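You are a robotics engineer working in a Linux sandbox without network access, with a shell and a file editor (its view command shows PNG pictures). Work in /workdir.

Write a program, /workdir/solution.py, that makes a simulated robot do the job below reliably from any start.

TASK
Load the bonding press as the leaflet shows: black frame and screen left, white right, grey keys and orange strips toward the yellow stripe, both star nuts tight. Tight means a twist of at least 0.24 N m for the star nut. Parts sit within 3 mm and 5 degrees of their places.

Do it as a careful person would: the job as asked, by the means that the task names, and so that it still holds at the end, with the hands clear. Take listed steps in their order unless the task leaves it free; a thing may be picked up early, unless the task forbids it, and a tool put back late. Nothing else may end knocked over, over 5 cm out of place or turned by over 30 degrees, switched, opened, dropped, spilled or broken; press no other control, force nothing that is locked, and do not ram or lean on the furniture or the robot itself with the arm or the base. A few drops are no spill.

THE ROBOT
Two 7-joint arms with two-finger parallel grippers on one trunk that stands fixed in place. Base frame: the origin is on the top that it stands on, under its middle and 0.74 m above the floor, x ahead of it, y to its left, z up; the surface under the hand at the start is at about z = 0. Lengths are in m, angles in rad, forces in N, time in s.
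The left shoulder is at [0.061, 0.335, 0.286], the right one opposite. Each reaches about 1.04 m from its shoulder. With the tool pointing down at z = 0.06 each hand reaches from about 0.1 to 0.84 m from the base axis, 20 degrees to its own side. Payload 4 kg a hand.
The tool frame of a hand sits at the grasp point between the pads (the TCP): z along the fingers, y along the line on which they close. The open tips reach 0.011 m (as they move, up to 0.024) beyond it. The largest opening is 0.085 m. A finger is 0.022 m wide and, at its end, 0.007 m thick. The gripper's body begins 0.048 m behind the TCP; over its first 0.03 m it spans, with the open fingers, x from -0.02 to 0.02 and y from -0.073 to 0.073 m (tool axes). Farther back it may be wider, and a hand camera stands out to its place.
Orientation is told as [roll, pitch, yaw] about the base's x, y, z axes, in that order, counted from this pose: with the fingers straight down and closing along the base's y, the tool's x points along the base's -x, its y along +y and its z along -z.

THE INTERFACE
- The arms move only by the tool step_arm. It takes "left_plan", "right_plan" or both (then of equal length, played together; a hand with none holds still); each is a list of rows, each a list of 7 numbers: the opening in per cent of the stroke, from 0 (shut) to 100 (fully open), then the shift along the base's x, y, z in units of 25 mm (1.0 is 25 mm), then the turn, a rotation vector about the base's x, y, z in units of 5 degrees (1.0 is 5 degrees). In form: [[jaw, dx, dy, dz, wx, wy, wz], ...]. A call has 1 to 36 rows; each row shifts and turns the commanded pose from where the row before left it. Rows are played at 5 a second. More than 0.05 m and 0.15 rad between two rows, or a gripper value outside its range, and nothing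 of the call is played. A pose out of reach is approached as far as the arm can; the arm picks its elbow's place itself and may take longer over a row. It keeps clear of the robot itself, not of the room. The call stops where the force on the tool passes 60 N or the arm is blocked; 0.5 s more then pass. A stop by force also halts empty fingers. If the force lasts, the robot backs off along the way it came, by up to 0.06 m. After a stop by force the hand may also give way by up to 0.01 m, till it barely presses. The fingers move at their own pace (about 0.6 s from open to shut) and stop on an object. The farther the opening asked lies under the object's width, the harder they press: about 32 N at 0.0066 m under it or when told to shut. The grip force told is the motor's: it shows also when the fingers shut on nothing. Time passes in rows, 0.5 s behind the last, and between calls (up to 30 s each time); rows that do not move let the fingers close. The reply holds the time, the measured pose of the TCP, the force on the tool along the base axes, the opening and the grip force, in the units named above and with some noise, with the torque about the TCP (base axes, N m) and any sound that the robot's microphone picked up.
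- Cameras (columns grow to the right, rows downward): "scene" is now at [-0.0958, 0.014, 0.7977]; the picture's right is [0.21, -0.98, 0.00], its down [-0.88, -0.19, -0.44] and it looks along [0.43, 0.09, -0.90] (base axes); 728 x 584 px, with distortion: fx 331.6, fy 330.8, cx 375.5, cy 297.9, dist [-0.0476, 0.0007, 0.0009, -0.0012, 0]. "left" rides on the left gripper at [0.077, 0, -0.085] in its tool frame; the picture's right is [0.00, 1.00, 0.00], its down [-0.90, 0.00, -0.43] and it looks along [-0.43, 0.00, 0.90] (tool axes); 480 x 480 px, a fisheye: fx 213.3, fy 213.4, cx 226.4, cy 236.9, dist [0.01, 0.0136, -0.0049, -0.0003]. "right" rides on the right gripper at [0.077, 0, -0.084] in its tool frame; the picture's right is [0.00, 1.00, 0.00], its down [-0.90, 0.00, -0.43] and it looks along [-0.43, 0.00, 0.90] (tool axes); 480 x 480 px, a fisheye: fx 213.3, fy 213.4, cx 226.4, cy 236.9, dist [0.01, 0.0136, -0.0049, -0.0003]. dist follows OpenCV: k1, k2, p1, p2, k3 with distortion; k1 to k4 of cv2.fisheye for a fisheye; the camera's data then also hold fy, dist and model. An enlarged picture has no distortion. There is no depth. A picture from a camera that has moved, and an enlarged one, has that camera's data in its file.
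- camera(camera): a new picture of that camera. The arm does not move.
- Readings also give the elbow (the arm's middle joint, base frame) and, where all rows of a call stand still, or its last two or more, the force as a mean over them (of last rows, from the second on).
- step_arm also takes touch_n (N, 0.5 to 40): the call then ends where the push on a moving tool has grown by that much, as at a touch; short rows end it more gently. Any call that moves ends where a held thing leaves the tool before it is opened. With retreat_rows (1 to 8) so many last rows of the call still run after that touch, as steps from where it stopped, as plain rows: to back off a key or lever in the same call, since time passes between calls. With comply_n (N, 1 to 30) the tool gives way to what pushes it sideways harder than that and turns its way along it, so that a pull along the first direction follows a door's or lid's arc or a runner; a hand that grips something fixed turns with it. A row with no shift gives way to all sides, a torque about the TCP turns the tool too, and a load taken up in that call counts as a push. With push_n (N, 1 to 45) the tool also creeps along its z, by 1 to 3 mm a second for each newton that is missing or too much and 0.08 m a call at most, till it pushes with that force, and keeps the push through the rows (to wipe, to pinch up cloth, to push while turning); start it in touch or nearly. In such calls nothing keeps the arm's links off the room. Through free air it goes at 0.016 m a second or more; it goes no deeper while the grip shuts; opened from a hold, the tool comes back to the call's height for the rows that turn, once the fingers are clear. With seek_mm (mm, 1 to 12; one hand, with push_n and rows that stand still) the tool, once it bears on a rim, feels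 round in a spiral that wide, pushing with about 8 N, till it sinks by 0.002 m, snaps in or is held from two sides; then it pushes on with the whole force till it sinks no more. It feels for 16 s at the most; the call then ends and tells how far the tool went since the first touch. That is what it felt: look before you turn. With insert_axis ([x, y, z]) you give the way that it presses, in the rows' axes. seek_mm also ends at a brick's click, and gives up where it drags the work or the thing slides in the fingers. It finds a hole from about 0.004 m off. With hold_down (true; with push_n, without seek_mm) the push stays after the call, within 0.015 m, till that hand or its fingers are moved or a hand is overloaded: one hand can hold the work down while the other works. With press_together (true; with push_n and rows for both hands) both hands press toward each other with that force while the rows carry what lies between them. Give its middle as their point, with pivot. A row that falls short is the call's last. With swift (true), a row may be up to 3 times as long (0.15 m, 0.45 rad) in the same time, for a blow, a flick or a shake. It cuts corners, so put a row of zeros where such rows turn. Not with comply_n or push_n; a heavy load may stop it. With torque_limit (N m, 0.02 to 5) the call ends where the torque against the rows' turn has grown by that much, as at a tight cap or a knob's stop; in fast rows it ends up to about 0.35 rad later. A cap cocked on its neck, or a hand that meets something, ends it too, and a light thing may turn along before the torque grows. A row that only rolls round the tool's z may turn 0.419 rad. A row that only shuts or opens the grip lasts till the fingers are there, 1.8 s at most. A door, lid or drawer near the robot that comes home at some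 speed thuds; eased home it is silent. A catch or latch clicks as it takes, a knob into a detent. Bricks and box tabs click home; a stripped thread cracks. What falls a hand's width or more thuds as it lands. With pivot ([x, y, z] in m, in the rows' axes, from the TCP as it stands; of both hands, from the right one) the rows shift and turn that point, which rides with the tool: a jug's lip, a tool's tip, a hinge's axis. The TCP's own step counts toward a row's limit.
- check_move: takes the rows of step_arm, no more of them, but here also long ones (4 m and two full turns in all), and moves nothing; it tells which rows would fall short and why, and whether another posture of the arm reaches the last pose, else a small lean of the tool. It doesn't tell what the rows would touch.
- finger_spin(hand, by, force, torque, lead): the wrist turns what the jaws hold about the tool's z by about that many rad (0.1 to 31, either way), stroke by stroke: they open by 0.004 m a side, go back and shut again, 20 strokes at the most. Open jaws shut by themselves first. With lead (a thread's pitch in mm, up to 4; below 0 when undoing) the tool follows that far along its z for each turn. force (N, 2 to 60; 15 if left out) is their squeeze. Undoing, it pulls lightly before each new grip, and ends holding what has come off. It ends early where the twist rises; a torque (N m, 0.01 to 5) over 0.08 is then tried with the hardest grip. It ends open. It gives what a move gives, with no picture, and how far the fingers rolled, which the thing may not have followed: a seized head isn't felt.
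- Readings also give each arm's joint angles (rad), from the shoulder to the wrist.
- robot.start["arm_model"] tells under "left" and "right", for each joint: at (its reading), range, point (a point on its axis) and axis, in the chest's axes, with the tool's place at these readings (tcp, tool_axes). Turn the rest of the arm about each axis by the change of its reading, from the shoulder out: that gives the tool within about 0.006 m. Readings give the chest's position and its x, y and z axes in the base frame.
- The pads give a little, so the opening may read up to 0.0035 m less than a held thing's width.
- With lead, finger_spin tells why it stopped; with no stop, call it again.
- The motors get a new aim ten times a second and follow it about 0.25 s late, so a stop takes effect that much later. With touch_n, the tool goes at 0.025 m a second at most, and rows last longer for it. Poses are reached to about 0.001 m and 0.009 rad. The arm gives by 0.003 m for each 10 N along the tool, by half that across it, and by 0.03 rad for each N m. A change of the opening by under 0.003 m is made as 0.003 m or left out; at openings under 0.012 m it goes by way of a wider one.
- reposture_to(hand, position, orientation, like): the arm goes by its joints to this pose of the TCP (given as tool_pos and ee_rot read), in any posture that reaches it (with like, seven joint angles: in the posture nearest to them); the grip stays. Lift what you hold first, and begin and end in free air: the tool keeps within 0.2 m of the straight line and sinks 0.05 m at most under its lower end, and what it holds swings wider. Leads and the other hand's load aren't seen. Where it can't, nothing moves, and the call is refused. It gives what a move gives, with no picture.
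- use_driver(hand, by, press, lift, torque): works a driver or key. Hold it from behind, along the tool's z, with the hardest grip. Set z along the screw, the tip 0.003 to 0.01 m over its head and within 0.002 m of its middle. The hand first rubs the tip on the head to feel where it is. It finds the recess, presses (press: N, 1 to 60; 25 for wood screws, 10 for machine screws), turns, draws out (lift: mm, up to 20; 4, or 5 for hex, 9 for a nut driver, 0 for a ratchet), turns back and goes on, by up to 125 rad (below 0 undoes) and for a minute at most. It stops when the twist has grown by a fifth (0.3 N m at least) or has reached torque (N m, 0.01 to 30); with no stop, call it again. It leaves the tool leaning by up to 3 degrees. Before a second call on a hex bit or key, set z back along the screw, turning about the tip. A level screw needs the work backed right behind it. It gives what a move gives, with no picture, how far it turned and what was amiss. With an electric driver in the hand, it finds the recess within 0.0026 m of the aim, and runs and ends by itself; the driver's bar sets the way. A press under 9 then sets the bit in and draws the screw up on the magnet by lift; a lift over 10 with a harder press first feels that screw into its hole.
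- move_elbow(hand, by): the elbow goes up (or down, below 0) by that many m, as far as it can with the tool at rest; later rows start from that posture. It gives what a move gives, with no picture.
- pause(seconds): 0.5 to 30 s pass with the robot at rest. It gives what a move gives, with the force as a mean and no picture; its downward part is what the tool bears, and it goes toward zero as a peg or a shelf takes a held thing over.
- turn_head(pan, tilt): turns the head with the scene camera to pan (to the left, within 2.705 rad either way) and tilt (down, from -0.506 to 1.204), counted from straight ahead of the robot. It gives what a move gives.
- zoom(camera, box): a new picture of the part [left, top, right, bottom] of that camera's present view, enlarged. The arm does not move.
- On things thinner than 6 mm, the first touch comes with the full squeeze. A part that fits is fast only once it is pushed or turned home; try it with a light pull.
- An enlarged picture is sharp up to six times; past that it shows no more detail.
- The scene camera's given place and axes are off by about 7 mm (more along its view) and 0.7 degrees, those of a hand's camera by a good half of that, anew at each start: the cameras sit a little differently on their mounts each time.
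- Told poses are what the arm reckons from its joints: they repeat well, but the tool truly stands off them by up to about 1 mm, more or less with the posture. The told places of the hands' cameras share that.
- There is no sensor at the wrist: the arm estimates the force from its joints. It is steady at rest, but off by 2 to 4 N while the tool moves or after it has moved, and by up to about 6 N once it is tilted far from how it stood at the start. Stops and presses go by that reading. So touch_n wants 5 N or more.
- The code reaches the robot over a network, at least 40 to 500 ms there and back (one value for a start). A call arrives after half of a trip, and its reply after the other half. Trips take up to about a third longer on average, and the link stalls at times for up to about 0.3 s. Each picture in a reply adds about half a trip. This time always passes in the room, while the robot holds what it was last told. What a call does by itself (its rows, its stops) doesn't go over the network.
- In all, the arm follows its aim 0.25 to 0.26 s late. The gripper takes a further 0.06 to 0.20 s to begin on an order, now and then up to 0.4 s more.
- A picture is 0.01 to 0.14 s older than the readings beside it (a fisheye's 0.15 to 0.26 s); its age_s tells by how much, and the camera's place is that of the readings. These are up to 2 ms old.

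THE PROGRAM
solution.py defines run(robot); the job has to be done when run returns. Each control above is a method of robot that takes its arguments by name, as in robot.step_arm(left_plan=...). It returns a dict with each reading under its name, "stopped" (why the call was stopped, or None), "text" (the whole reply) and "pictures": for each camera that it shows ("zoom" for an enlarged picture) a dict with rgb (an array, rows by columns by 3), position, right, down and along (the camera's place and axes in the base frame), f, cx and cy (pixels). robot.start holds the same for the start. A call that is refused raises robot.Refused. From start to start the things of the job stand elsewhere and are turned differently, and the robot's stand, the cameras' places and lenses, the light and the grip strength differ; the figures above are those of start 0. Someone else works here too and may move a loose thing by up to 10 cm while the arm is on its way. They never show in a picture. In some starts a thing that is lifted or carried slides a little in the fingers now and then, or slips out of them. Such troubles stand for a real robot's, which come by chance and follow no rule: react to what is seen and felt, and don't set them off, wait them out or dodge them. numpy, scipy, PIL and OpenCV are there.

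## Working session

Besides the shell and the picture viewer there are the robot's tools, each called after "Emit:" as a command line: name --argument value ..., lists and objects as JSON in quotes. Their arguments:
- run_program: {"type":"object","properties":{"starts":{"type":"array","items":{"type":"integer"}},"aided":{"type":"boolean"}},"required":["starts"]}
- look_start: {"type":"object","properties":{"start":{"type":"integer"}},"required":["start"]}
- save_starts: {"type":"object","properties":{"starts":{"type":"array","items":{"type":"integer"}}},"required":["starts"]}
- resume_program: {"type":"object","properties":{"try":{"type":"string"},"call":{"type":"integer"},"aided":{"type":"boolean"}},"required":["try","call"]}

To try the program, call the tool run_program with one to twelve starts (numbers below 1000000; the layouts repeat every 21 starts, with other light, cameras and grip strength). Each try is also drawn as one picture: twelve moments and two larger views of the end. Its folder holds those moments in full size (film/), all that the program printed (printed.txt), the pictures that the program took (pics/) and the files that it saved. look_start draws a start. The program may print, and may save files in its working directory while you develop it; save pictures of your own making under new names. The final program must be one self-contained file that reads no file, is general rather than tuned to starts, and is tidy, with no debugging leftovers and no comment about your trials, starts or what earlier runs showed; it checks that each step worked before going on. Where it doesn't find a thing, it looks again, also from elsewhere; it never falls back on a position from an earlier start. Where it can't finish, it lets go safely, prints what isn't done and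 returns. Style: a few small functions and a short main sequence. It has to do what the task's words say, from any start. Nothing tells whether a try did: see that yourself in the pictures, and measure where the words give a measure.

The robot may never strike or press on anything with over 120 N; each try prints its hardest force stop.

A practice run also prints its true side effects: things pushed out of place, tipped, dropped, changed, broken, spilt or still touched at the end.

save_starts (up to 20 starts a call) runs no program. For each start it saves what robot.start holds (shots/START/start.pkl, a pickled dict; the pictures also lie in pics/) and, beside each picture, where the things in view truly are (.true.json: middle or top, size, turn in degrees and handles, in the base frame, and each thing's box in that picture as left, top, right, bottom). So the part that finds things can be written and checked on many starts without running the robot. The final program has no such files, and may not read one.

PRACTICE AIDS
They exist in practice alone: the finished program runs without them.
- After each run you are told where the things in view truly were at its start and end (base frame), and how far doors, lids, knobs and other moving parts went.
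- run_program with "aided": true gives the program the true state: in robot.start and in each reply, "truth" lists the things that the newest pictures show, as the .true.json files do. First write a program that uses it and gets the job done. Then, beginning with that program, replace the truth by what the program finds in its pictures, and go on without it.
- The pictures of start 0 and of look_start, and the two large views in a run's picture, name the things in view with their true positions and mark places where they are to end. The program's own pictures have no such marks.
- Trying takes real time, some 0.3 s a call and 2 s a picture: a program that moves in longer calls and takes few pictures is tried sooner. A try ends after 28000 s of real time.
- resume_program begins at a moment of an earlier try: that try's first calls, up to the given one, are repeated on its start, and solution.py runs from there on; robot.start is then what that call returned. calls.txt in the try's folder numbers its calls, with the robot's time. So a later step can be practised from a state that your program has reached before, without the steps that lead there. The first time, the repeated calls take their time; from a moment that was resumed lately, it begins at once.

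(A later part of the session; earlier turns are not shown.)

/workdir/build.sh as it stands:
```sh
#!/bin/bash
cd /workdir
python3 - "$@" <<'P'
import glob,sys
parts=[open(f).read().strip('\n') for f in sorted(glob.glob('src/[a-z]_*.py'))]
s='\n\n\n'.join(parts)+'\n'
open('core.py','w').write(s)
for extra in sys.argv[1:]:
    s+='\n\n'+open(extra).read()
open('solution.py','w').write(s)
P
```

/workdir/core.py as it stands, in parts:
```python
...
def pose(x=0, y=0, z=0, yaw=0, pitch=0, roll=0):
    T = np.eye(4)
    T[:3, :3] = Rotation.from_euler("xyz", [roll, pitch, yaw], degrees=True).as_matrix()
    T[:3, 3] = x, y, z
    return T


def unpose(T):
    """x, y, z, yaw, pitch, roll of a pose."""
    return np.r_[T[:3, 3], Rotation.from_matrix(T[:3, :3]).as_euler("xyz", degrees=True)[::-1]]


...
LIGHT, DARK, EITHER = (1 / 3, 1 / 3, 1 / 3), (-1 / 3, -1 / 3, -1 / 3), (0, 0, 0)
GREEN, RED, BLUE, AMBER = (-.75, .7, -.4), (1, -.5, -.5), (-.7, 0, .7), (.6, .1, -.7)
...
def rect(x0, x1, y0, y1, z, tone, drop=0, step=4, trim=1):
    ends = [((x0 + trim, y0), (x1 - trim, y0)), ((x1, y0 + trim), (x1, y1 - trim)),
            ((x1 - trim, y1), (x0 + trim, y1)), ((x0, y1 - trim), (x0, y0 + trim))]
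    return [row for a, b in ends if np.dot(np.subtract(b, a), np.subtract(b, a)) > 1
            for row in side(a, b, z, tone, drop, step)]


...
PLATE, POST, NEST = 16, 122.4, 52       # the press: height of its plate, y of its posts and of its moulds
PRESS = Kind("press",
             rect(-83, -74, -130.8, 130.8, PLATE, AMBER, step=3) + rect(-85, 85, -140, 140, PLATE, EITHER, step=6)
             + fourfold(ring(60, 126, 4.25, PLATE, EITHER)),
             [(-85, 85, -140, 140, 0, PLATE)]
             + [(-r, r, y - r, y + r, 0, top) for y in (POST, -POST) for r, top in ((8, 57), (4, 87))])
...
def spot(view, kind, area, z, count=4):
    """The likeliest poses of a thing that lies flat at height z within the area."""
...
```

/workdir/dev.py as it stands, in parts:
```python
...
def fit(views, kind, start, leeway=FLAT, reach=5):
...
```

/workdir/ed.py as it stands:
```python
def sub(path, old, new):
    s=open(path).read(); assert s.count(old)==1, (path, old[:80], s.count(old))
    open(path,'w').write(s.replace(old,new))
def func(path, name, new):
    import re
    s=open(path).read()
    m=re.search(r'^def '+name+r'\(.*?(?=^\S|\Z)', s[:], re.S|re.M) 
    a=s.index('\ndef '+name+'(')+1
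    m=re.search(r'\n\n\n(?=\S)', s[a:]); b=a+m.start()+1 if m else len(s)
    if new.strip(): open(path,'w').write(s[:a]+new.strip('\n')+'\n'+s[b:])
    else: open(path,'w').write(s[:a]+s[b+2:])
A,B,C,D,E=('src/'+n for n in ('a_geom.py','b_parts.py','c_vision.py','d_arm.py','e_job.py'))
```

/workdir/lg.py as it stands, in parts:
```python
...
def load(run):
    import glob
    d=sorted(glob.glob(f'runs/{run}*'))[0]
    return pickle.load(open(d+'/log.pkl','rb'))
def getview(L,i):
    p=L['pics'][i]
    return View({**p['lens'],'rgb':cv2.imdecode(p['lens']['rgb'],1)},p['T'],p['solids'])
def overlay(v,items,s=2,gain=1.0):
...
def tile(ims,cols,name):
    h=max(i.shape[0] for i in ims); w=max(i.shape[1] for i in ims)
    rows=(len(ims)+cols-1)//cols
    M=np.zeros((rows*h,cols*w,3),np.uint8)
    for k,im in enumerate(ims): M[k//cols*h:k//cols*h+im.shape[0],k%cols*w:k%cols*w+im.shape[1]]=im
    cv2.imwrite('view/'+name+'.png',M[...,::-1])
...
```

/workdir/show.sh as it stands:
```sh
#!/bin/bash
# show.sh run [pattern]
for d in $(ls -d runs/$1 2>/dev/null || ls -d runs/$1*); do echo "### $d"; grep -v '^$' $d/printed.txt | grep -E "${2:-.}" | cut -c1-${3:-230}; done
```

Emit:
run_program --starts '[1,2,3]' --aided true

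```text
start 1: the program ran to its end; ended at 2086 s after 1413 calls; force stops 0; side effects: none; picture: runs/017_start1/film.png
truly, at the start (base frame, m): alignment mould middle [0.201, 0.632, 0.014], turned -123.0 degrees; black phone frame middle [0.19, 0.382, 0.017], turned -85.0 degrees; black front screen middle [0.327, 0.489, 0.016], turned 95.0 degrees; silicone pad middle [0.176, -0.038, 0.017], turned -86.0 degrees; pressure block middle [0.355, -0.056, 0.01], turned -102.0 degrees; alignment mould middle [0.222, -0.328, 0.014], turned -114.0 degrees; white phone frame middle [0.182, 0.475, 0.017], turned 95.0 degrees; white front screen middle [0.336, 0.395, 0.016], turned -85.0 degrees; silicone pad middle [0.183, -0.131, 0.017], turned -86.0 degrees; pressure block middle [0.373, -0.182, 0.01], turned -100.0 degrees; bridge bar middle [0.363, 0.168, 0.006], turned -92.0 degrees; star nut middle [0.453, 0.5, 0.01], turned -30.0 degrees; star nut middle [0.48, -0.158, 0.01], turned -73.0 degrees; sealed ampelvo carton middle [0.611, 0.46, 0.051], turned -92.0 degrees; sealed ampelvo carton middle [0.619, 0.59, 0.051], turned -88.0 degrees; sealed ampelvo carton middle [0.615, 0.715, 0.051], turned -90.0 degrees
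truly, at the end (base frame, m): alignment mould middle [0.258, 0.202, 0.03], turned 90.0 degrees; black phone frame middle [0.19, 0.382, 0.017], turned -85.0 degrees; black front screen middle [0.327, 0.489, 0.016], turned 95.0 degrees; silicone pad middle [0.176, -0.038, 0.017], turned -86.0 degrees; pressure block middle [0.355, -0.056, 0.01], turned -102.0 degrees; alignment mould middle [0.258, 0.098, 0.03], turned -90.0 degrees; white phone frame middle [0.182, 0.475, 0.017], turned 95.0 degrees; white front screen middle [0.336, 0.395, 0.016], turned -85.0 degrees; silicone pad middle [0.183, -0.131, 0.017], turned -86.0 degrees; pressure block middle [0.373, -0.182, 0.01], turned -100.0 degrees; bridge bar middle [0.363, 0.168, 0.006], turned -92.0 degrees; star nut middle [0.453, 0.5, 0.01], turned -30.0 degrees; star nut middle [0.48, -0.158, 0.01], turned -73.0 degrees; ribbed screen rest middle [0.256, 0.435, 0.007], turned -85.0 degrees; sealed ampelvo carton middle [0.619, 0.59, 0.051], turned -88.0 degrees; sealed cragfil carton middle [0.617, -0.285, 0.052], turned -93.0 degrees
.     0.  ] q=0.53/1 #385
 [1399] in_hand -> [[ 17.93  -0.6   24.74   0.29  -5.23 179.75], [view, view]] q=0.95/1 #387
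 [1399] sight -> [258.36 145.19   0.11  -0.33  -0.    -0.  ] q=0.55/1 #387
      touch [2058.4, 1401] 9 stopped in row 6 ( of 11 z 0.0459 [1.2, 0.7, 1.1] bear_down
 [1403] bear_down -> True short 0.0
 [1403] set_in -> True
      jaws 64: width 64.5 squeeze 0.1 z 39.0 F [0.5, 0.1, 0.8] tq before 0.3
 [1408] look_at <mould [257.78  97.48  15.87 179.04   0.01  -0.  ]> -> view q=0.89/1 #389 truth [258  98  30] -90.0 t0
 [1410] sight -> [258.47 144.39  -0.03  -0.49  -0.     0.  ] q=0.66/1 #389
 [1410] inspect -> astray truth [258  98  30] -90.0 t0 lies [-0.29  5.08 -0.1  -0.47 -0.01  0.  ]
Stopped: the mould can't be brought to its place. Not done: mould (right), black frame (left), white frame (right), black screen (left), white screen (right), pad (left), pad (right), block (left), block (right), bar (across), nut (left), nut (right)
END [2086.3, 1413] real 882 s cpu 49

start 2: the program ran to its end; ended at 1343 s after 762 calls; force stops 0; side effects: none; picture: runs/017_start2/film.png
truly, at the start (base frame, m): alignment mould middle [0.229, 0.351, 0.014], turned -108.0 degrees; black phone frame middle [0.197, 0.068, 0.017], turned -78.0 degrees; black front screen middle [0.321, 0.19, 0.016], turned 102.0 degrees; silicone pad middle [0.192, -0.35, 0.017], turned -81.0 degrees; pressure block middle [0.392, -0.355, 0.01], turned -92.0 degrees; alignment mould middle [0.105, -0.602, 0.014], turned -124.0 degrees; white phone frame middle [0.178, 0.16, 0.017], turned 102.0 degrees; white front screen middle [0.34, 0.098, 0.016], turned -78.0 degrees; silicone pad middle [0.207, -0.443, 0.017], turned -81.0 degrees; pressure block middle [0.372, -0.69, 0.01], turned -8.0 degrees; bridge bar middle [0.414, -0.15, 0.006], turned -84.0 degrees;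 star nut middle [0.448, 0.264, 0.01], turned 83.0 degrees; star nut middle [0.259, -0.557, 0.01], turned 41.0 degrees; press leaflet middle [0.589, -0.156, 0.133], turned -87.0 degrees; sealed cragfil carton middle [0.621, -0.455, 0.052], turned -89.0 degrees; sealed cragfil carton middle [0.617, -0.585, 0.052], turned -93.0 degrees
truly, at the end (base frame, m): alignment mould middle [0.258, -0.098, 0.03], turned -90.0 degrees; black phone frame middle [0.259, -0.099, 0.027], turned -90.0 degrees; black front screen middle [0.259, -0.099, 0.031], turned -90.0 degrees; silicone pad middle [0.259, -0.099, 0.035], turned -90.0 degrees; pressure block middle [0.258, -0.099, 0.048], turned -90.0 degrees; alignment mould middle [0.258, -0.202, 0.03], turned -90.0 degrees; white phone frame middle [0.258, -0.202, 0.027], turned -90.0 degrees; white front screen middle [0.258, -0.201, 0.031], turned -90.0 degrees; silicone pad middle [0.258, -0.201, 0.035], turned -90.0 degrees; pressure block middle [0.258, -0.201, 0.048], turned 90.0 degrees; bridge bar middle [0.258, -0.15, 0.064], turned -90.0 degrees; star nut middle [0.258, -0.028, 0.08], turned -7.0 degrees; star nut middle [0.259, -0.557, 0.01], turned 41.0 degrees; ribbed screen rest middle [0.256, 0.128, 0.007], turned -78.0 degrees; sealed cragfil carton middle [0.617, -0.585, 0.052], turned -93.0 degrees; sealed ampelvo carton middle [0.619, 0.29, 0.051], turned -88.0 degrees
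e torque asked for
      jaws 0: width 35.2 squeeze 40.8 z 102.5 F [-0.5, -1.9, -1.2] tq before 0.08
      jaws 48: width 48.5 squeeze 0.0 z 102.5 F [-0.7, -1.4, -0.3] tq before 0.63
      jaws 0: width 34.4 squeeze 40.4 z 102.6 F [-0.9, 0.6, 1.6] tq before -0.05
      jaws 48: width 48.5 squeeze 0.1 z 102.7 F [-0.7, -1.5, -0.3] tq before 0.75
 [753] resists -> True q=0.78/15 #194 truth [258 -28  80] -7.0 t0 [34.8, 34.7, 34.7, 34.7, 34.7, 24.3, 24.3, 24.3, 24.3, 24.3, 23.2, 23.2, 23.2, 23.2, 23.2]
      jaws 42: width 42.4 squeeze 0.0 z 102.6 F [-0.7, -1.3, -0.2] tq before 0.01
 [758] look_at <nut [258.61 -28.23  69.2  -96.69   0.    -0.02]> -> view q=0.90/1 #195 truth [258 -28  80] -7.0 t0
 [760] sight -> [ 257.82 -150.31   -0.03   -0.      0.01   -0.  ] q=0.81/1 #195
 [760] inspect -> seated truth [258 -28  80] -7.0 t0 lies [ 0.76 -0.32 -0.77 23.31  0.01  0.01]
== nut -1 at call [1335.1, 760]
Stopped: no arm reaches the nut. Not done: nut (right)
END [1342.7, 762] real 530 s cpu 36

start 3: the program ran to its end; ended at 1651 s after 941 calls; force stops 0; side effects: none; picture: runs/017_start3/film.png
truly, at the start (base frame, m): alignment mould middle [0.341, 0.68, 0.014], turned 84.0 degrees; black phone frame middle [0.234, 0.361, 0.017], turned -81.0 degrees; black front screen middle [0.364, 0.476, 0.016], turned 99.0 degrees; silicone pad middle [0.19, -0.053, 0.017], turned -116.0 degrees; pressure block middle [0.408, -0.293, 0.01], turned -119.0 degrees; alignment mould middle [0.244, -0.351, 0.014], turned 60.0 degrees; white phone frame middle [0.22, 0.454, 0.017], turned 99.0 degrees; white front screen middle [0.379, 0.383, 0.016], turned -81.0 degrees; silicone pad middle [0.15, -0.138, 0.017], turned -116.0 degrees; pressure block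 middle [0.457, -0.145, 0.01], turned -90.0 degrees; bridge bar middle [0.403, 0.137, 0.006], turned -76.0 degrees; star nut middle [0.362, 0.58, 0.01], turned 135.0 degrees; star nut middle [0.428, -0.046, 0.01], turned 99.0 degrees; press leaflet middle [0.564, 0.153, 0.133], turned -89.0 degrees; ribbed mat rest middle [0.17, -0.095, 0.007], turned -116.0 degrees; sealed cragfil carton middle [0.621, -0.155, 0.052], turned -89.0 degrees
truly, at the end (base frame, m): alignment mould middle [0.258, 0.202, 0.03], turned 90.0 degrees; black phone frame middle [0.259, 0.202, 0.027], turned -90.0 degrees; black front screen middle [0.259, 0.203, 0.031], turned -90.0 degrees; silicone pad middle [0.258, 0.202, 0.035], turned -90.0 degrees; pressure block middle [0.259, 0.202, 0.048], turned -90.0 degrees; alignment mould middle [0.258, 0.098, 0.03], turned 90.0 degrees; white phone frame middle [0.258, 0.098, 0.027], turned -90.0 degrees; white front screen middle [0.259, 0.098, 0.031], turned -90.0 degrees; silicone pad middle [0.259, 0.099, 0.035], turned -90.0 degrees; pressure block middle [0.259, 0.098, 0.048], turned -90.0 degrees; bridge bar middle [0.258, 0.15, 0.064], turned -90.0 degrees; star nut middle [0.258, 0.272, 0.08], turned 50.0 degrees; star nut middle [0.258, 0.028, 0.08], turned 107.0 degrees; ribbed screen rest middle [0.296, 0.418, 0.007], turned -81.0 degrees; sealed cragfil carton middle [0.617, -0.285, 0.052], turned -93.0 degrees; sealed ampelvo carton middle [0.619, 0.59, 0.051], turned -88.0 degrees
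07, 0.707, -0.768] [-0.2, -0.31, -0.26] the twist at the wrist rose to the torque asked for
      jaws 0: width 34.8 squeeze 41.2 z 103.4 F [-1.4, 0.5, -0.3] tq before -0.1
      jaws 48: width 48.4 squeeze 0.1 z 103.3 F [-2.2, 0.2, 0.2] tq before 0.6
      jaws 0: width 34.8 squeeze 40.9 z 103.1 F [-0.4, 0.4, -0.4] tq before -0.28
      jaws 48: width 48.4 squeeze 0.1 z 103.0 F [-3.3, -1.8, 0.4] tq before 0.44
 [932] resists -> True q=0.76/15 #234 truth [258  28  80] 107.0 t0 [32.6, 32.6, 32.6, 32.6, 32.6, 18.4, 18.3, 18.4, 17.4, 17.4, 17.3]
      jaws 42: width 42.4 squeeze 0.1 z 102.9 F [-3.3, -1.7, 0.3] tq before -0.14
 [937] look_at <nut [257.9   27.59  69.73  77.41   0.    -0.02]> -> view q=0.85/1 #235 truth [258  28  80] 107.0 t0
 [939] sight -> [257.51 150.02  -0.05   0.11   0.01  -0.03] q=0.81/1 #235
 [939] inspect -> seated truth [258  28  80] 107.0 t0 lies [ 0.15 -0.06 -0.27 17.3  -0.03  0.01]
The press is loaded and both nuts are tight.
END [1650.7, 941] real 670 s cpu 39
```

```bash
cd /workdir && python3 sum.py 017 | cut -c1-330; ./show.sh 017_start1 . 200 | sed -n 1,20p
```

```text
### runs/017_start1 ["Stopped: the mould can't be brought to its place. Not done: mould (right), black frame (left), white frame (right), black screen (left), white screen (right), pad (left), pad (right), block (left), block (right), bar (across), nut (left), nut (right)", 'END [2086.3, 1413] real 882 s cpu 49']
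   calibrated left [-3.39  7.37 -4.14  0.16  0.23  0.28] [257.81 150.3    0.    -0.52   0.     0.  ] [0.9, 0.67, 0.81, 0.91, 0.66, 0.
   calibrated right [ 1.91 -0.12 -4.9  -0.59 -0.36  0.07] [260.12 145.69   0.     0.48   0.     0.  ] [0.67, 0.64, 0.36, 0.83, 0.65, 
  mould 1 @142           |L5/t-10 s-0.1 astray |L10/t-10 s6.3! s3.5! s7.0! s0.5 astray |L10/t-25 s-1.3 OK [258 202 30] 90.0 t0 (-0.1 0.9 -1.1)
  mould -1 @284          |R11/t-25 ih0.53#99 ih0.57#101 s2.9! ih0.56#103 ih0.58#105 s2.5! ih0.5#107 ih0.53#109 s2.9! ih0.57#111 ih0.57#113 s3.2! ih0.48#115 ih0.54#117 s2.3 astray |R34/t5 s2.6! s2.5 astray |R35/t-5 s2.9! s2.7! s3.0! s3.1! s2.7! s3.1! s0.5 astray |R37/t-5 s2.7! s2.9! s2.8! s2.9! s2.9! s3.1! s0.4 astray |R37/t-5 s2
### runs/017_start2 ['Stopped: no arm reaches the nut. Not done: nut (right)', 'END [1342.7, 762] real 530 s cpu 36']
   calibrated left [-2.4   3.63 -3.23  0.03 -0.01 -0.11] [ 257.62 -149.91    0.      0.01    0.      0.  ] [0.93, 0.69, 0.78, 0.88, 0
   calibrated right [1.85 1.55 2.83 0.13 0.34 0.11] [ 257.22 -150.32    0.      0.03    0.      0.  ] [0.9, 0.7, 0.76, 0.94, 0.67, 0.
  mould 1 @135           |L11/t-25 s-0.9 OK [258 -98 30] -90.0 t0 (-0.7 0.1 -0.7)
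  mould -1 @167          |R5/t-10 s-0.0 OK [ 258 -202 30] -90.0 t0 (-0.6 -0.8 -0.9)
  black frame 1 @201     |L0/t-0 s0.9 OK [259 -99 27] -90.0 t0 (0.2 -0.4 -0.4)
  white frame -1 @234    |L29/t-15 SLIP@246 found@254 |L37/t-20 s0.0 OK [ 257 -202 27] -90.0 t0 (0.1 -0.3 -0.2)
  black screen 1 @285    |L3/t-0 NOGRASP |L8/t-0 SLIP@311 found@319 |L5/t-0 SLIP@333 found@343 |R38/t-0 NOGRASP |L36/t-0 NOGRASP |R39/t-0 NOGRASP |L49/t-0 NOGRASP |R51/t-0 SLIP@411 found@419 |R25/t-0 NOGRASP |R33/t-0 s0.9 OK [258 -99 31] -90.0 t0 (0.2 -0.0 0.6)
  white screen -1 @464   |L2/t-0 NOGRASP |L6/t-0 NOGRASP |R15/t-10 s0.8 OK [ 259 -201 32] -89.0 t1 (0.3 0.7 0.1)
  pad 1 @524             |L23/t-0 s-0.4 OK [259 -99 35] -90.0 t0 (0.2 -0.3 -0.4)
  pad -1 @557            |R20/t-25 s-0.0 OK [ 259 -202 36] -90.0 t1 (-0.5 0.0 -0.4)
  block 1 @590           |R2/t-0 s0.4 OK [258 -99 48] -90.0 t0 (-0.0 -0.5 0.4)
  block -1 @622          |R4/t-10 s-0.0 OK [ 258 -201 48] 90.0 t0 (-1.1 0.4 -0.4)
  bar 0 @656             |L1/t-0 GONE found@671 |L9/t-0 s-0.7 la0.55#180 astray |L0/t-0 la0.58#182 OK [ 258 -150 64] -90.0 t0 (0.0 0.1 0.5)
  nut 1 @713             |L0/t-0 s-0.5 spin spin spin res+ OK [258 -28 80] -7.0 t0 (0.8 -0.3 -0.8)
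  nut -1 @760            
### runs/017_start3 ['The press is loaded and both nuts are tight.', 'END [1650.7, 941] real 670 s cpu 39']
   calibrated left [1.11 0.2  4.87 0.02 0.05 0.48] [257.84 149.71   0.    -0.48   0.     0.  ] [0.89, 0.69, 0.78, 0.9, 0.71, 0.74, 0.
   calibrated right [-2.82 -0.98  0.11 -0.14 -0.36  0.42] [258.22 150.17   0.     0.11   0.     0.  ] [0.94, 0.71, 0.74, 0.98, 0.75, 
  mould 1 @127           |L5/t-10 s-0.6 OK [258 202 30] 90.0 t0 (-0.1 0.5 -0.8)
  mould -1 @159          |R9/t-20 s-0.4 OK [258 98 30] 90.0 t0 (0.1 -0.4 -0.1)
  black frame 1 @193     |L17/t-20 s0.8 OK [259 201 27] -90.0 t0 (-0.2 -0.2 -0.1)
  white frame -1 @226    |L25/t-10 s0.6 OK [258 98 27] -90.0 t0 (0.8 -0.0 -0.1)
  black screen 1 @259    |L13/t5 SLIP@273 found@282 |R8/t-0 NOGRASP |R13/t-0 NOGRASP |L13/t-15 SLIP@318 found@326 |L46/t-10 NOGRASP |R51/t-0 NOGRASP |R32/t-0 NOGRASP |L29/t-10 s1.6 OK [259 202 31] -90.0 t0 (1.0 1.0 0.3)
  white screen -1 @396   |L2/t-0 NOGRASP |L14/t-0 NOGRASP |L26/t-0 NOGRASP |L38/t-0 NOGRASP |L50/t-0 NOGRASP |L62/t-0 NOGRASP |L74/t-0 NOGRASP |R44/t-30 s0.1 astray |R20/t-20 SLIP@527 found@535 |R5/t-5 SLIP@545 NOGRASP |R13/t-0 NOGRASP |R22/t-5 s0.4 OK [259 98 31] -90.0 t0 (-0.0 -0.0 0.0)
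  pad 1 @593             |R6/t-0 SLIP@607 found@615 |R3/t-0 OK [258 201 35] -90.0 t0 (-0.5 -0.6 -0.6)
  pad -1 @626            |R38/t-40 s-0.5 OK [259 99 35] -90.0 t0 (0.1 0.6 -0.6)
  block 1 @658           |R15/t-0 GONE found@694 |R2/t-0 s0.2 OK [259 202 48] -90.0 t0 (0.5 0.7 0.0)
  block -1 @726          |R1/t-0 SLIP@738 found@746 |R1/t-0 s-0.0 OK [259 98 48] -90.0 t0 (0.6 -0.4 0.0)
  bar 0 @778             |R0/t-0 s0.2 OK [258 150 64] -90.0 t0 (-0.6 -0.4 -0.8)
  nut 1 @810             |L1/t-0 s0.0 astray |R3/t-0 s-0.7 spin spin spin res+ OK [258 272 80] 50.0 t0 (-0.2 -0.0 -0.7)
  nut -1 @893            |R6/t-0 s0.3 spin spin spin res+ OK [258 28 80] 107.0 t0 (0.1 -0.1 -0.3)
### runs/017_start1
 [9] detect None press -> [[265.27 142.25  -8.3   -0.7    0.03   0.04]] q=0.97/6 #1
calibrated left [-3.39  7.37 -4.14  0.16  0.23  0.28] [257.81 150.3    0.    -0.52   0.     0.  ] [0.9, 0.67, 0.81, 0.91, 0.66, 0.74, 0.97, 0.66, 0.74]
calibrated right [ 1.91 -0.12 -4.9  -0.59 -0.36  0.07] [260.12 145.69   0.     0.48   0.     0.  ] [0.67, 0.64, 0.36, 0.83, 0.65, 0.64, 0.78, 0.65, 0.65]
 [97] detect left mould -> [[ 214.92 -332.97   -0.49  155.07    0.01   -0.03], [202.86 634.39  -2.33 146.58  -0.     0.01]] q=0.87/9 #39
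 [99] detect left black frame -> [[188.64 382.98  11.64   4.67  -0.06  -0.01]] q=1.00/6 #40
 [101] detect left white frame -> [[ 180.93  477.43   11.82 -175.26   -0.      0.01]] q=0.97/6 #41
 [103] detect left black screen -> [[ 328.24  488.92   13.31 -175.27    0.01    0.  ]] q=0.90/6 #42
 [105] detect left white screen -> [[335.93 395.12  13.69   4.69  -0.01  -0.01]] q=1.00/6 #43
 [109] detect left pad -> [[ 175.48 -136.97   11.62    3.59   -0.      0.03], [164.39 -42.41  13.42  -2.74   4.28   4.13]] q=1.00/8 #45
 [113] detect left block -> [[ 366.79 -195.46   -1.49  170.81    0.31   -3.61], [349.74 -66.7   -1.28 170.11   1.88  -6.67]] q=0.99/9 #47
 [125] detect left nut -> [[454.8  499.41  -1.49  -0.25   0.    -0.  ]] q=0.97/12 #53
 [138] detect right nut -> [[ 481.98 -155.16   -6.9    18.03    0.      0.02]] q=0.89/6 #58
 [142] detect None bar -> [[364.96 164.55   0.44  88.13  -0.     0.01]] q=0.93/6 #60
== mould 1 at call [170.3, 142]
 [142] route <mould [202.86 634.39  -2.33 146.58  -0.     0.01]> -> <left cost 5 grip [  3.45  -0.    24.09 180.   -10.     0.  ] to [ 0. 52. 16.  0.]>
 [146] look_at <mould [200.94 631.64   0.12 146.53  -0.03  -0.05]> -> view q=0.87/2 #61 truth [201 632  14] -123.0 t0
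 [149] look_at <mould [201.09 631.28  -0.02 146.58  -0.01  -0.06]> -> view q=0.93/1 #62 truth [201 632  14] -123.0 t0
 [149] approach -> there
      jaws 48: width 56.1 squeeze 25.2 z 24.0 F [-0.9, 0.7, 0.5] tq before 0.19
```

```bash
cd /workdir && python3 - <<'P'
from lg import *
L=load('017_start1')
for f in L['fits']:
    if 'calibrate' in f['who']: print(f['v'],round(f['q'],2),unpose(f['start']),unpose(f['T']),[round(L['pics'][i]['lens']['f']) for i in f['v']])
ims=[]
for f in [f for f in L['fits'] if 'calibrate' in f['who'] and len(f['v'])==4][3:]:
    for i in f['v']: ims.append(overlay(getview(L,i),[(PRESS,f['T'])],1))
tile(ims,4,'c1')
P
```

```text
[2] 0.9 [255.27 149.75   0.     0.     0.     0.  ] [254.21 148.32  -7.34  -0.38  -1.07   0.3 ] [213]
[2] 0.67 [255.27 172.25   0.     0.     0.     0.  ] [253.99 174.74  -8.46  -0.48  -4.79   0.3 ] [213]
[3, 4, 5, 6] 0.81 [254.21 148.32  -7.34  -0.38  -1.07   0.3 ] [253.98 148.84  -7.17  -0.41  -0.46  -0.23] [797, 580, 659, 467]
[7] 0.91 [262.77 147.25   0.     0.     0.     0.  ] [259.23 146.16  -7.4   -0.59   0.48   0.44] [213]
[7] 0.66 [262.77 169.75   0.     0.     0.     0.  ] [259.9  171.39   0.17  -0.67  -6.11   0.33] [213]
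[8, 9, 10, 11] 0.74 [259.23 146.16  -7.4   -0.59   0.48   0.44] [259.2  146.66  -6.26  -0.49   0.36   0.29] [688, 472, 781, 618]
[12] 0.97 [265.27 154.75   0.     0.     0.     0.  ] [261.57 151.09  -7.42  -0.52   0.58   0.07] [213]
[12] 0.66 [265.27 177.25   0.     0.     0.     0.  ] [261.86 178.85  -1.29  -0.46  -5.55  -0.17] [213]
[13, 14, 15, 16] 0.74 [261.57 151.09  -7.42  -0.52   0.58   0.07] [261.8  151.23  -6.87  -0.47   1.02  -0.04] [445, 673, 562, 792]
[17] 0.9 [260.31 150.3    0.     0.     0.     0.  ] [256.78 150.5   -8.89   0.59  -0.     0.17] [213]
[17] 0.67 [260.31 172.8    0.     0.     0.     0.  ] [257.4  175.78   0.86   0.54  -7.45   0.04] [213]
[18, 19, 20, 21] 0.68 [256.78 150.5   -8.89   0.59  -0.     0.17] [256.7  151.16  -8.31   0.72  -0.05  -0.01] [604, 491, 739, 685]
[22] 0.67 [260.31 150.3    0.     0.     0.     0.  ] [260.89 145.48  -2.14  -0.95   2.38   4.83] [213]
[22] 0.64 [260.31 172.8    0.     0.     0.     0.  ] [259.65 171.22   8.65  -1.72 -10.02   4.58] [213]
[23, 24, 25, 26] 0.36 [260.89 145.48  -2.14  -0.95   2.38   4.83] [261.16 146.47  -1.03  -0.87   2.25   4.72] [462, 807, 482, 906]
[27] 0.83 [260.31 150.3    0.     0.     0.     0.  ] [261.24 144.22  -5.03   0.25  -1.8    3.94] [213]
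[27] 0.65 [260.31 172.8    0.     0.     0.     0.  ] [261.16 166.79  -7.95  -0.09  -8.11   4.09] [213]
[28, 29, 30, 31] 0.64 [261.24 144.22  -5.03   0.25  -1.8    3.94] [261.52 144.68  -5.15   0.31  -3.35   3.7 ] [652, 759, 477, 640]
[32] 0.78 [260.31 147.8    0.     0.     0.     0.  ] [260.82 139.2    6.09  -1.97  -6.17   4.4 ] [213]
[32] 0.65 [260.31 170.3    0.     0.     0.     0.  ] [262.22 165.56  12.83  -1.83  -8.84   3.9 ] [213]
[33, 34, 35, 36] 0.65 [260.82 139.2    6.09  -1.97  -6.17   4.4 ] [261.74 137.87   9.02  -1.99  -7.1    4.43] [422, 576, 633, 737]
```

View /workdir/view/c1.png

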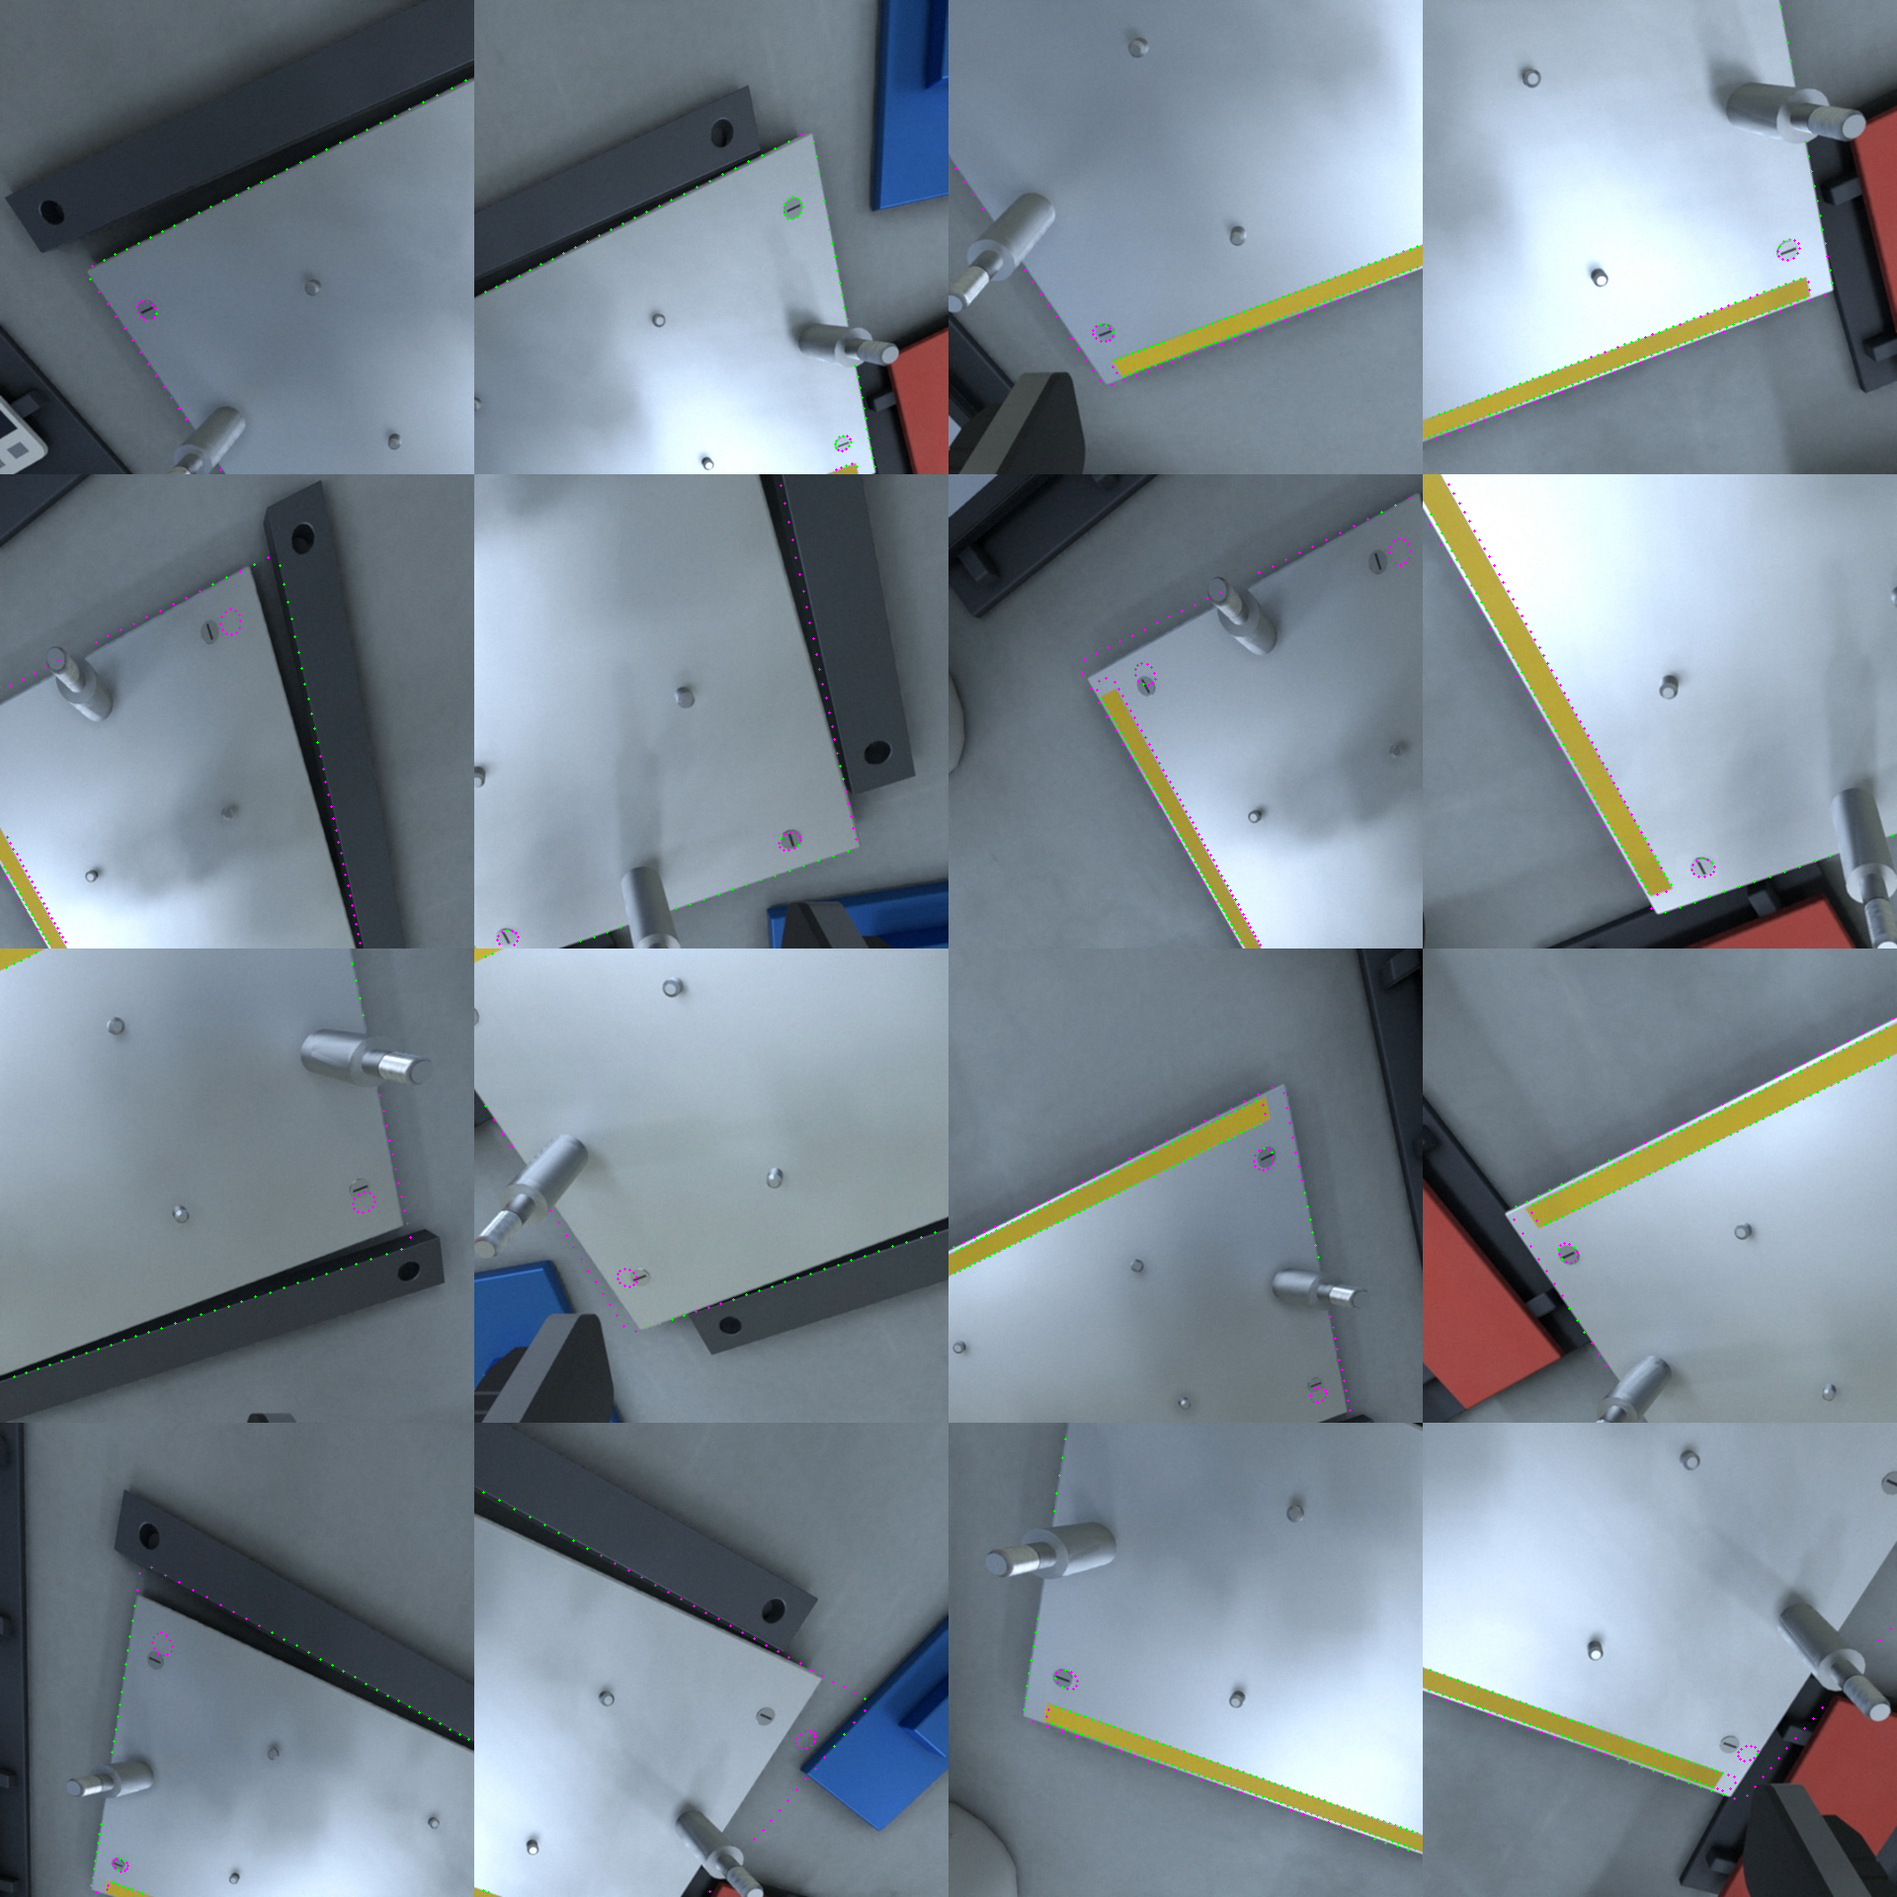

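```bash
cd /workdir && python3 - <<'P'
from ed import *
sub(B,'rect(-83, -74, -130.8, 130.8, PLATE, AMBER, step=3) + rect(-85, 85, -140, 140, PLATE, EITHER, step=6)','rect(-83, -74, -130.8, 130.8, PLATE, AMBER, step=6) + rect(-85, 85, -140, 140, PLATE, EITHER, step=5)')
P
./build.sh dev.py; cat > t10.py <<'P'
from lg import *
import itertools
for run in ['017_start1','017_start2','017_start3']:
    L=load(run); F=[f for f in L['fits'] if 'calibrate' in f['who']]
    for a,f in zip(F[::3],F[2::3]):
        v=getview(L,a['v'][0]); vs=[getview(L,i) for i in f['v']]
        near=np.repeat(a['start'][:2,3],2)+[-40,40,-40,40]
        starts=[T0@pose(0,y) for z in (-8,0,8) for T0 in spot(v,PRESS,near,z,1) for y in (0,)]
        fits=[fit([v],PRESS,T,(10,10,8,3,.02,.02)) for T in starts]
        T,q=max(fits,key=lambda f:f[1])
        T2,q2=fit([v],PRESS,T,(3,3,3,1,.5,.5),2)
        T3,q3=fit(vs,PRESS,T2,(3,3,3,1,.5,.5),1.5)
        T4,q4=fit(vs,PRESS,T,(3,3,3,1,.5,.5),2.5)
        print(run[-1],[round(float(f[1]),2) for f in fits],'%.2f %.2f %.2f'%(q2,q3,q4),unpose(T2),unpose(T3),unpose(T4)-unpose(T3))
P
python3 t10.py
```

```text
1 [0.89, 0.9, 0.57] 0.90 0.76 0.75 [254.43 148.47  -7.39  -0.48  -0.25   0.07] [254.01 148.85  -7.24  -0.4   -0.44  -0.2 ] [ 0.    0.01  0.01 -0.    0.02 -0.01]
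1 [0.91, 0.91, 0.62] 0.91 0.65 0.64 [259.29 146.33  -7.39  -0.58   0.15   0.14] [259.21 146.63  -6.37  -0.49   0.43   0.27] [-0.01 -0.03 -0.13 -0.    0.11 -0.03]
1 [0.97, 0.96, 0.58] 0.96 0.67 0.67 [261.58 151.07  -7.4   -0.53   0.27   0.01] [261.9  150.89  -7.26  -0.4    0.37   0.37] [ 0.   -0.    0.01  0.   -0.03 -0.01]
1 [0.89, 0.87, 0.57] 0.88 0.59 0.59 [256.83 150.64  -8.92   0.65   0.04  -0.02] [256.76 150.64  -8.92   0.76  -0.03   0.27] [-0.   -0.01 -0.   -0.   -0.01  0.  ]
1 [0.87, 0.62, 0.53] 0.89 0.61 0.62 [257.53 147.49  -8.83   0.66   0.11   0.35] [257.62 147.45  -8.81   0.81  -0.02   0.67] [ 0.    0.02 -0.02 -0.   -0.02 -0.03]
1 [0.9, 0.9, 0.63] 0.91 0.76 0.77 [260.56 148.21  -8.97   0.66   0.07   0.14] [260.8  148.52  -9.19   0.8    0.17   0.12] [ 0.01 -0.01 -0.02 -0.   -0.02 -0.01]
1 [0.92, 0.59, 0.56] 0.93 0.70 0.68 [256.39 148.56  -9.04   0.68  -0.04   0.11] [256.51 148.12  -9.     0.78  -0.31   0.57] [-0.    0.01  0.01 -0.    0.03 -0.02]
2 [0.92, 0.92, 0.54] 0.91 0.75 0.74 [ 254.41 -148.75   -5.01   -0.05    0.18    0.07] [ 254.43 -148.69   -4.89    0.01    0.26    0.16] [-0.01 -0.01 -0.01  0.01 -0.02  0.01]
2 [0.86, 0.86, 0.48] 0.87 0.69 0.69 [ 256.55 -153.11   -5.23   -0.12    0.09   -0.06] [ 256.35 -152.95   -4.99    0.03   -0.08   -0.15] [ 0.03 -0.05 -0.04  0.    0.    0.06]
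2 [0.93, 0.92, 0.62] 0.92 0.68 0.69 [ 260.76 -151.11   -5.01    0.03   -0.01    0.03] [ 261.07 -151.56   -4.71    0.12   -0.15    0.48] [ 0.01 -0.01 -0.    0.01 -0.02 -0.  ]
2 [0.9, 0.89, 0.9] 0.90 0.66 0.65 [ 261.42 -149.76    1.17   -0.09   -0.07    0.2 ] [ 261.5  -149.43    1.46   -0.09   -0.16   -0.05] [-0.01  0.02  0.03  0.    0.02 -0.01]
2 [0.92, 0.92, 0.92] 0.93 0.69 0.68 [ 256.54 -146.5     1.6    -0.01    0.29    0.25] [ 256.78 -146.74    1.75    0.09    0.32    0.7 ] [-0.    0.   -0.    0.   -0.02 -0.  ]
2 [0.94, 0.94, 0.93] 0.93 0.74 0.74 [ 252.83 -151.5     1.4    -0.04    0.18   -0.22] [ 253.02 -151.28    1.61   -0.01    0.25   -0.2 ] [ 0.   -0.02 -0.01  0.   -0.02  0.02]
3 [0.57, 0.88, 0.88] 0.88 0.72 0.71 [258.77 148.83   4.27  -0.48  -0.25   0.26] [258.61 148.77   4.44  -0.43  -0.53   0.4 ] [-0.    0.   -0.    0.    0.02 -0.01]
3 [0.59, 0.9, 0.92] 0.90 0.59 0.58 [259.07 150.69   4.27  -0.53   0.23   0.2 ] [259.29 150.59   4.06  -0.45   0.46   0.38] [-0.    0.03  0.01 -0.   -0.03 -0.03]
3 [0.6, 0.94, 0.94] 0.94 0.68 0.68 [256.92 150.57   4.46  -0.49   0.14  -0.17] [257.31 150.54   4.49  -0.37   0.27  -0.  ] [ 0.01 -0.   -0.01  0.   -0.02  0.  ]
3 [0.94, 0.93, 0.93] 0.94 0.68 0.67 [253.62 146.72   0.22   0.03   0.29  -0.14] [254.07 147.29   0.52   0.1    0.46  -0.8 ] [-0.    0.01  0.    0.   -0.04 -0.01]
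3 [0.98, 0.97, 0.98] 0.97 0.64 0.65 [261.53 145.15   0.44   0.14  -0.13  -0.23] [261.8  145.25   1.16   0.27  -0.39  -0.07] [ 0.   -0.    0.01 -0.    0.01  0.01]
3 [0.95, 0.94, 0.94] 0.95 0.73 0.74 [262.5  153.44   0.18   0.13  -0.32   0.33] [262.56 153.43   0.46   0.17  -0.68   0.43] [-0.    0.04  0.01 -0.01  0.01 -0.02]
```

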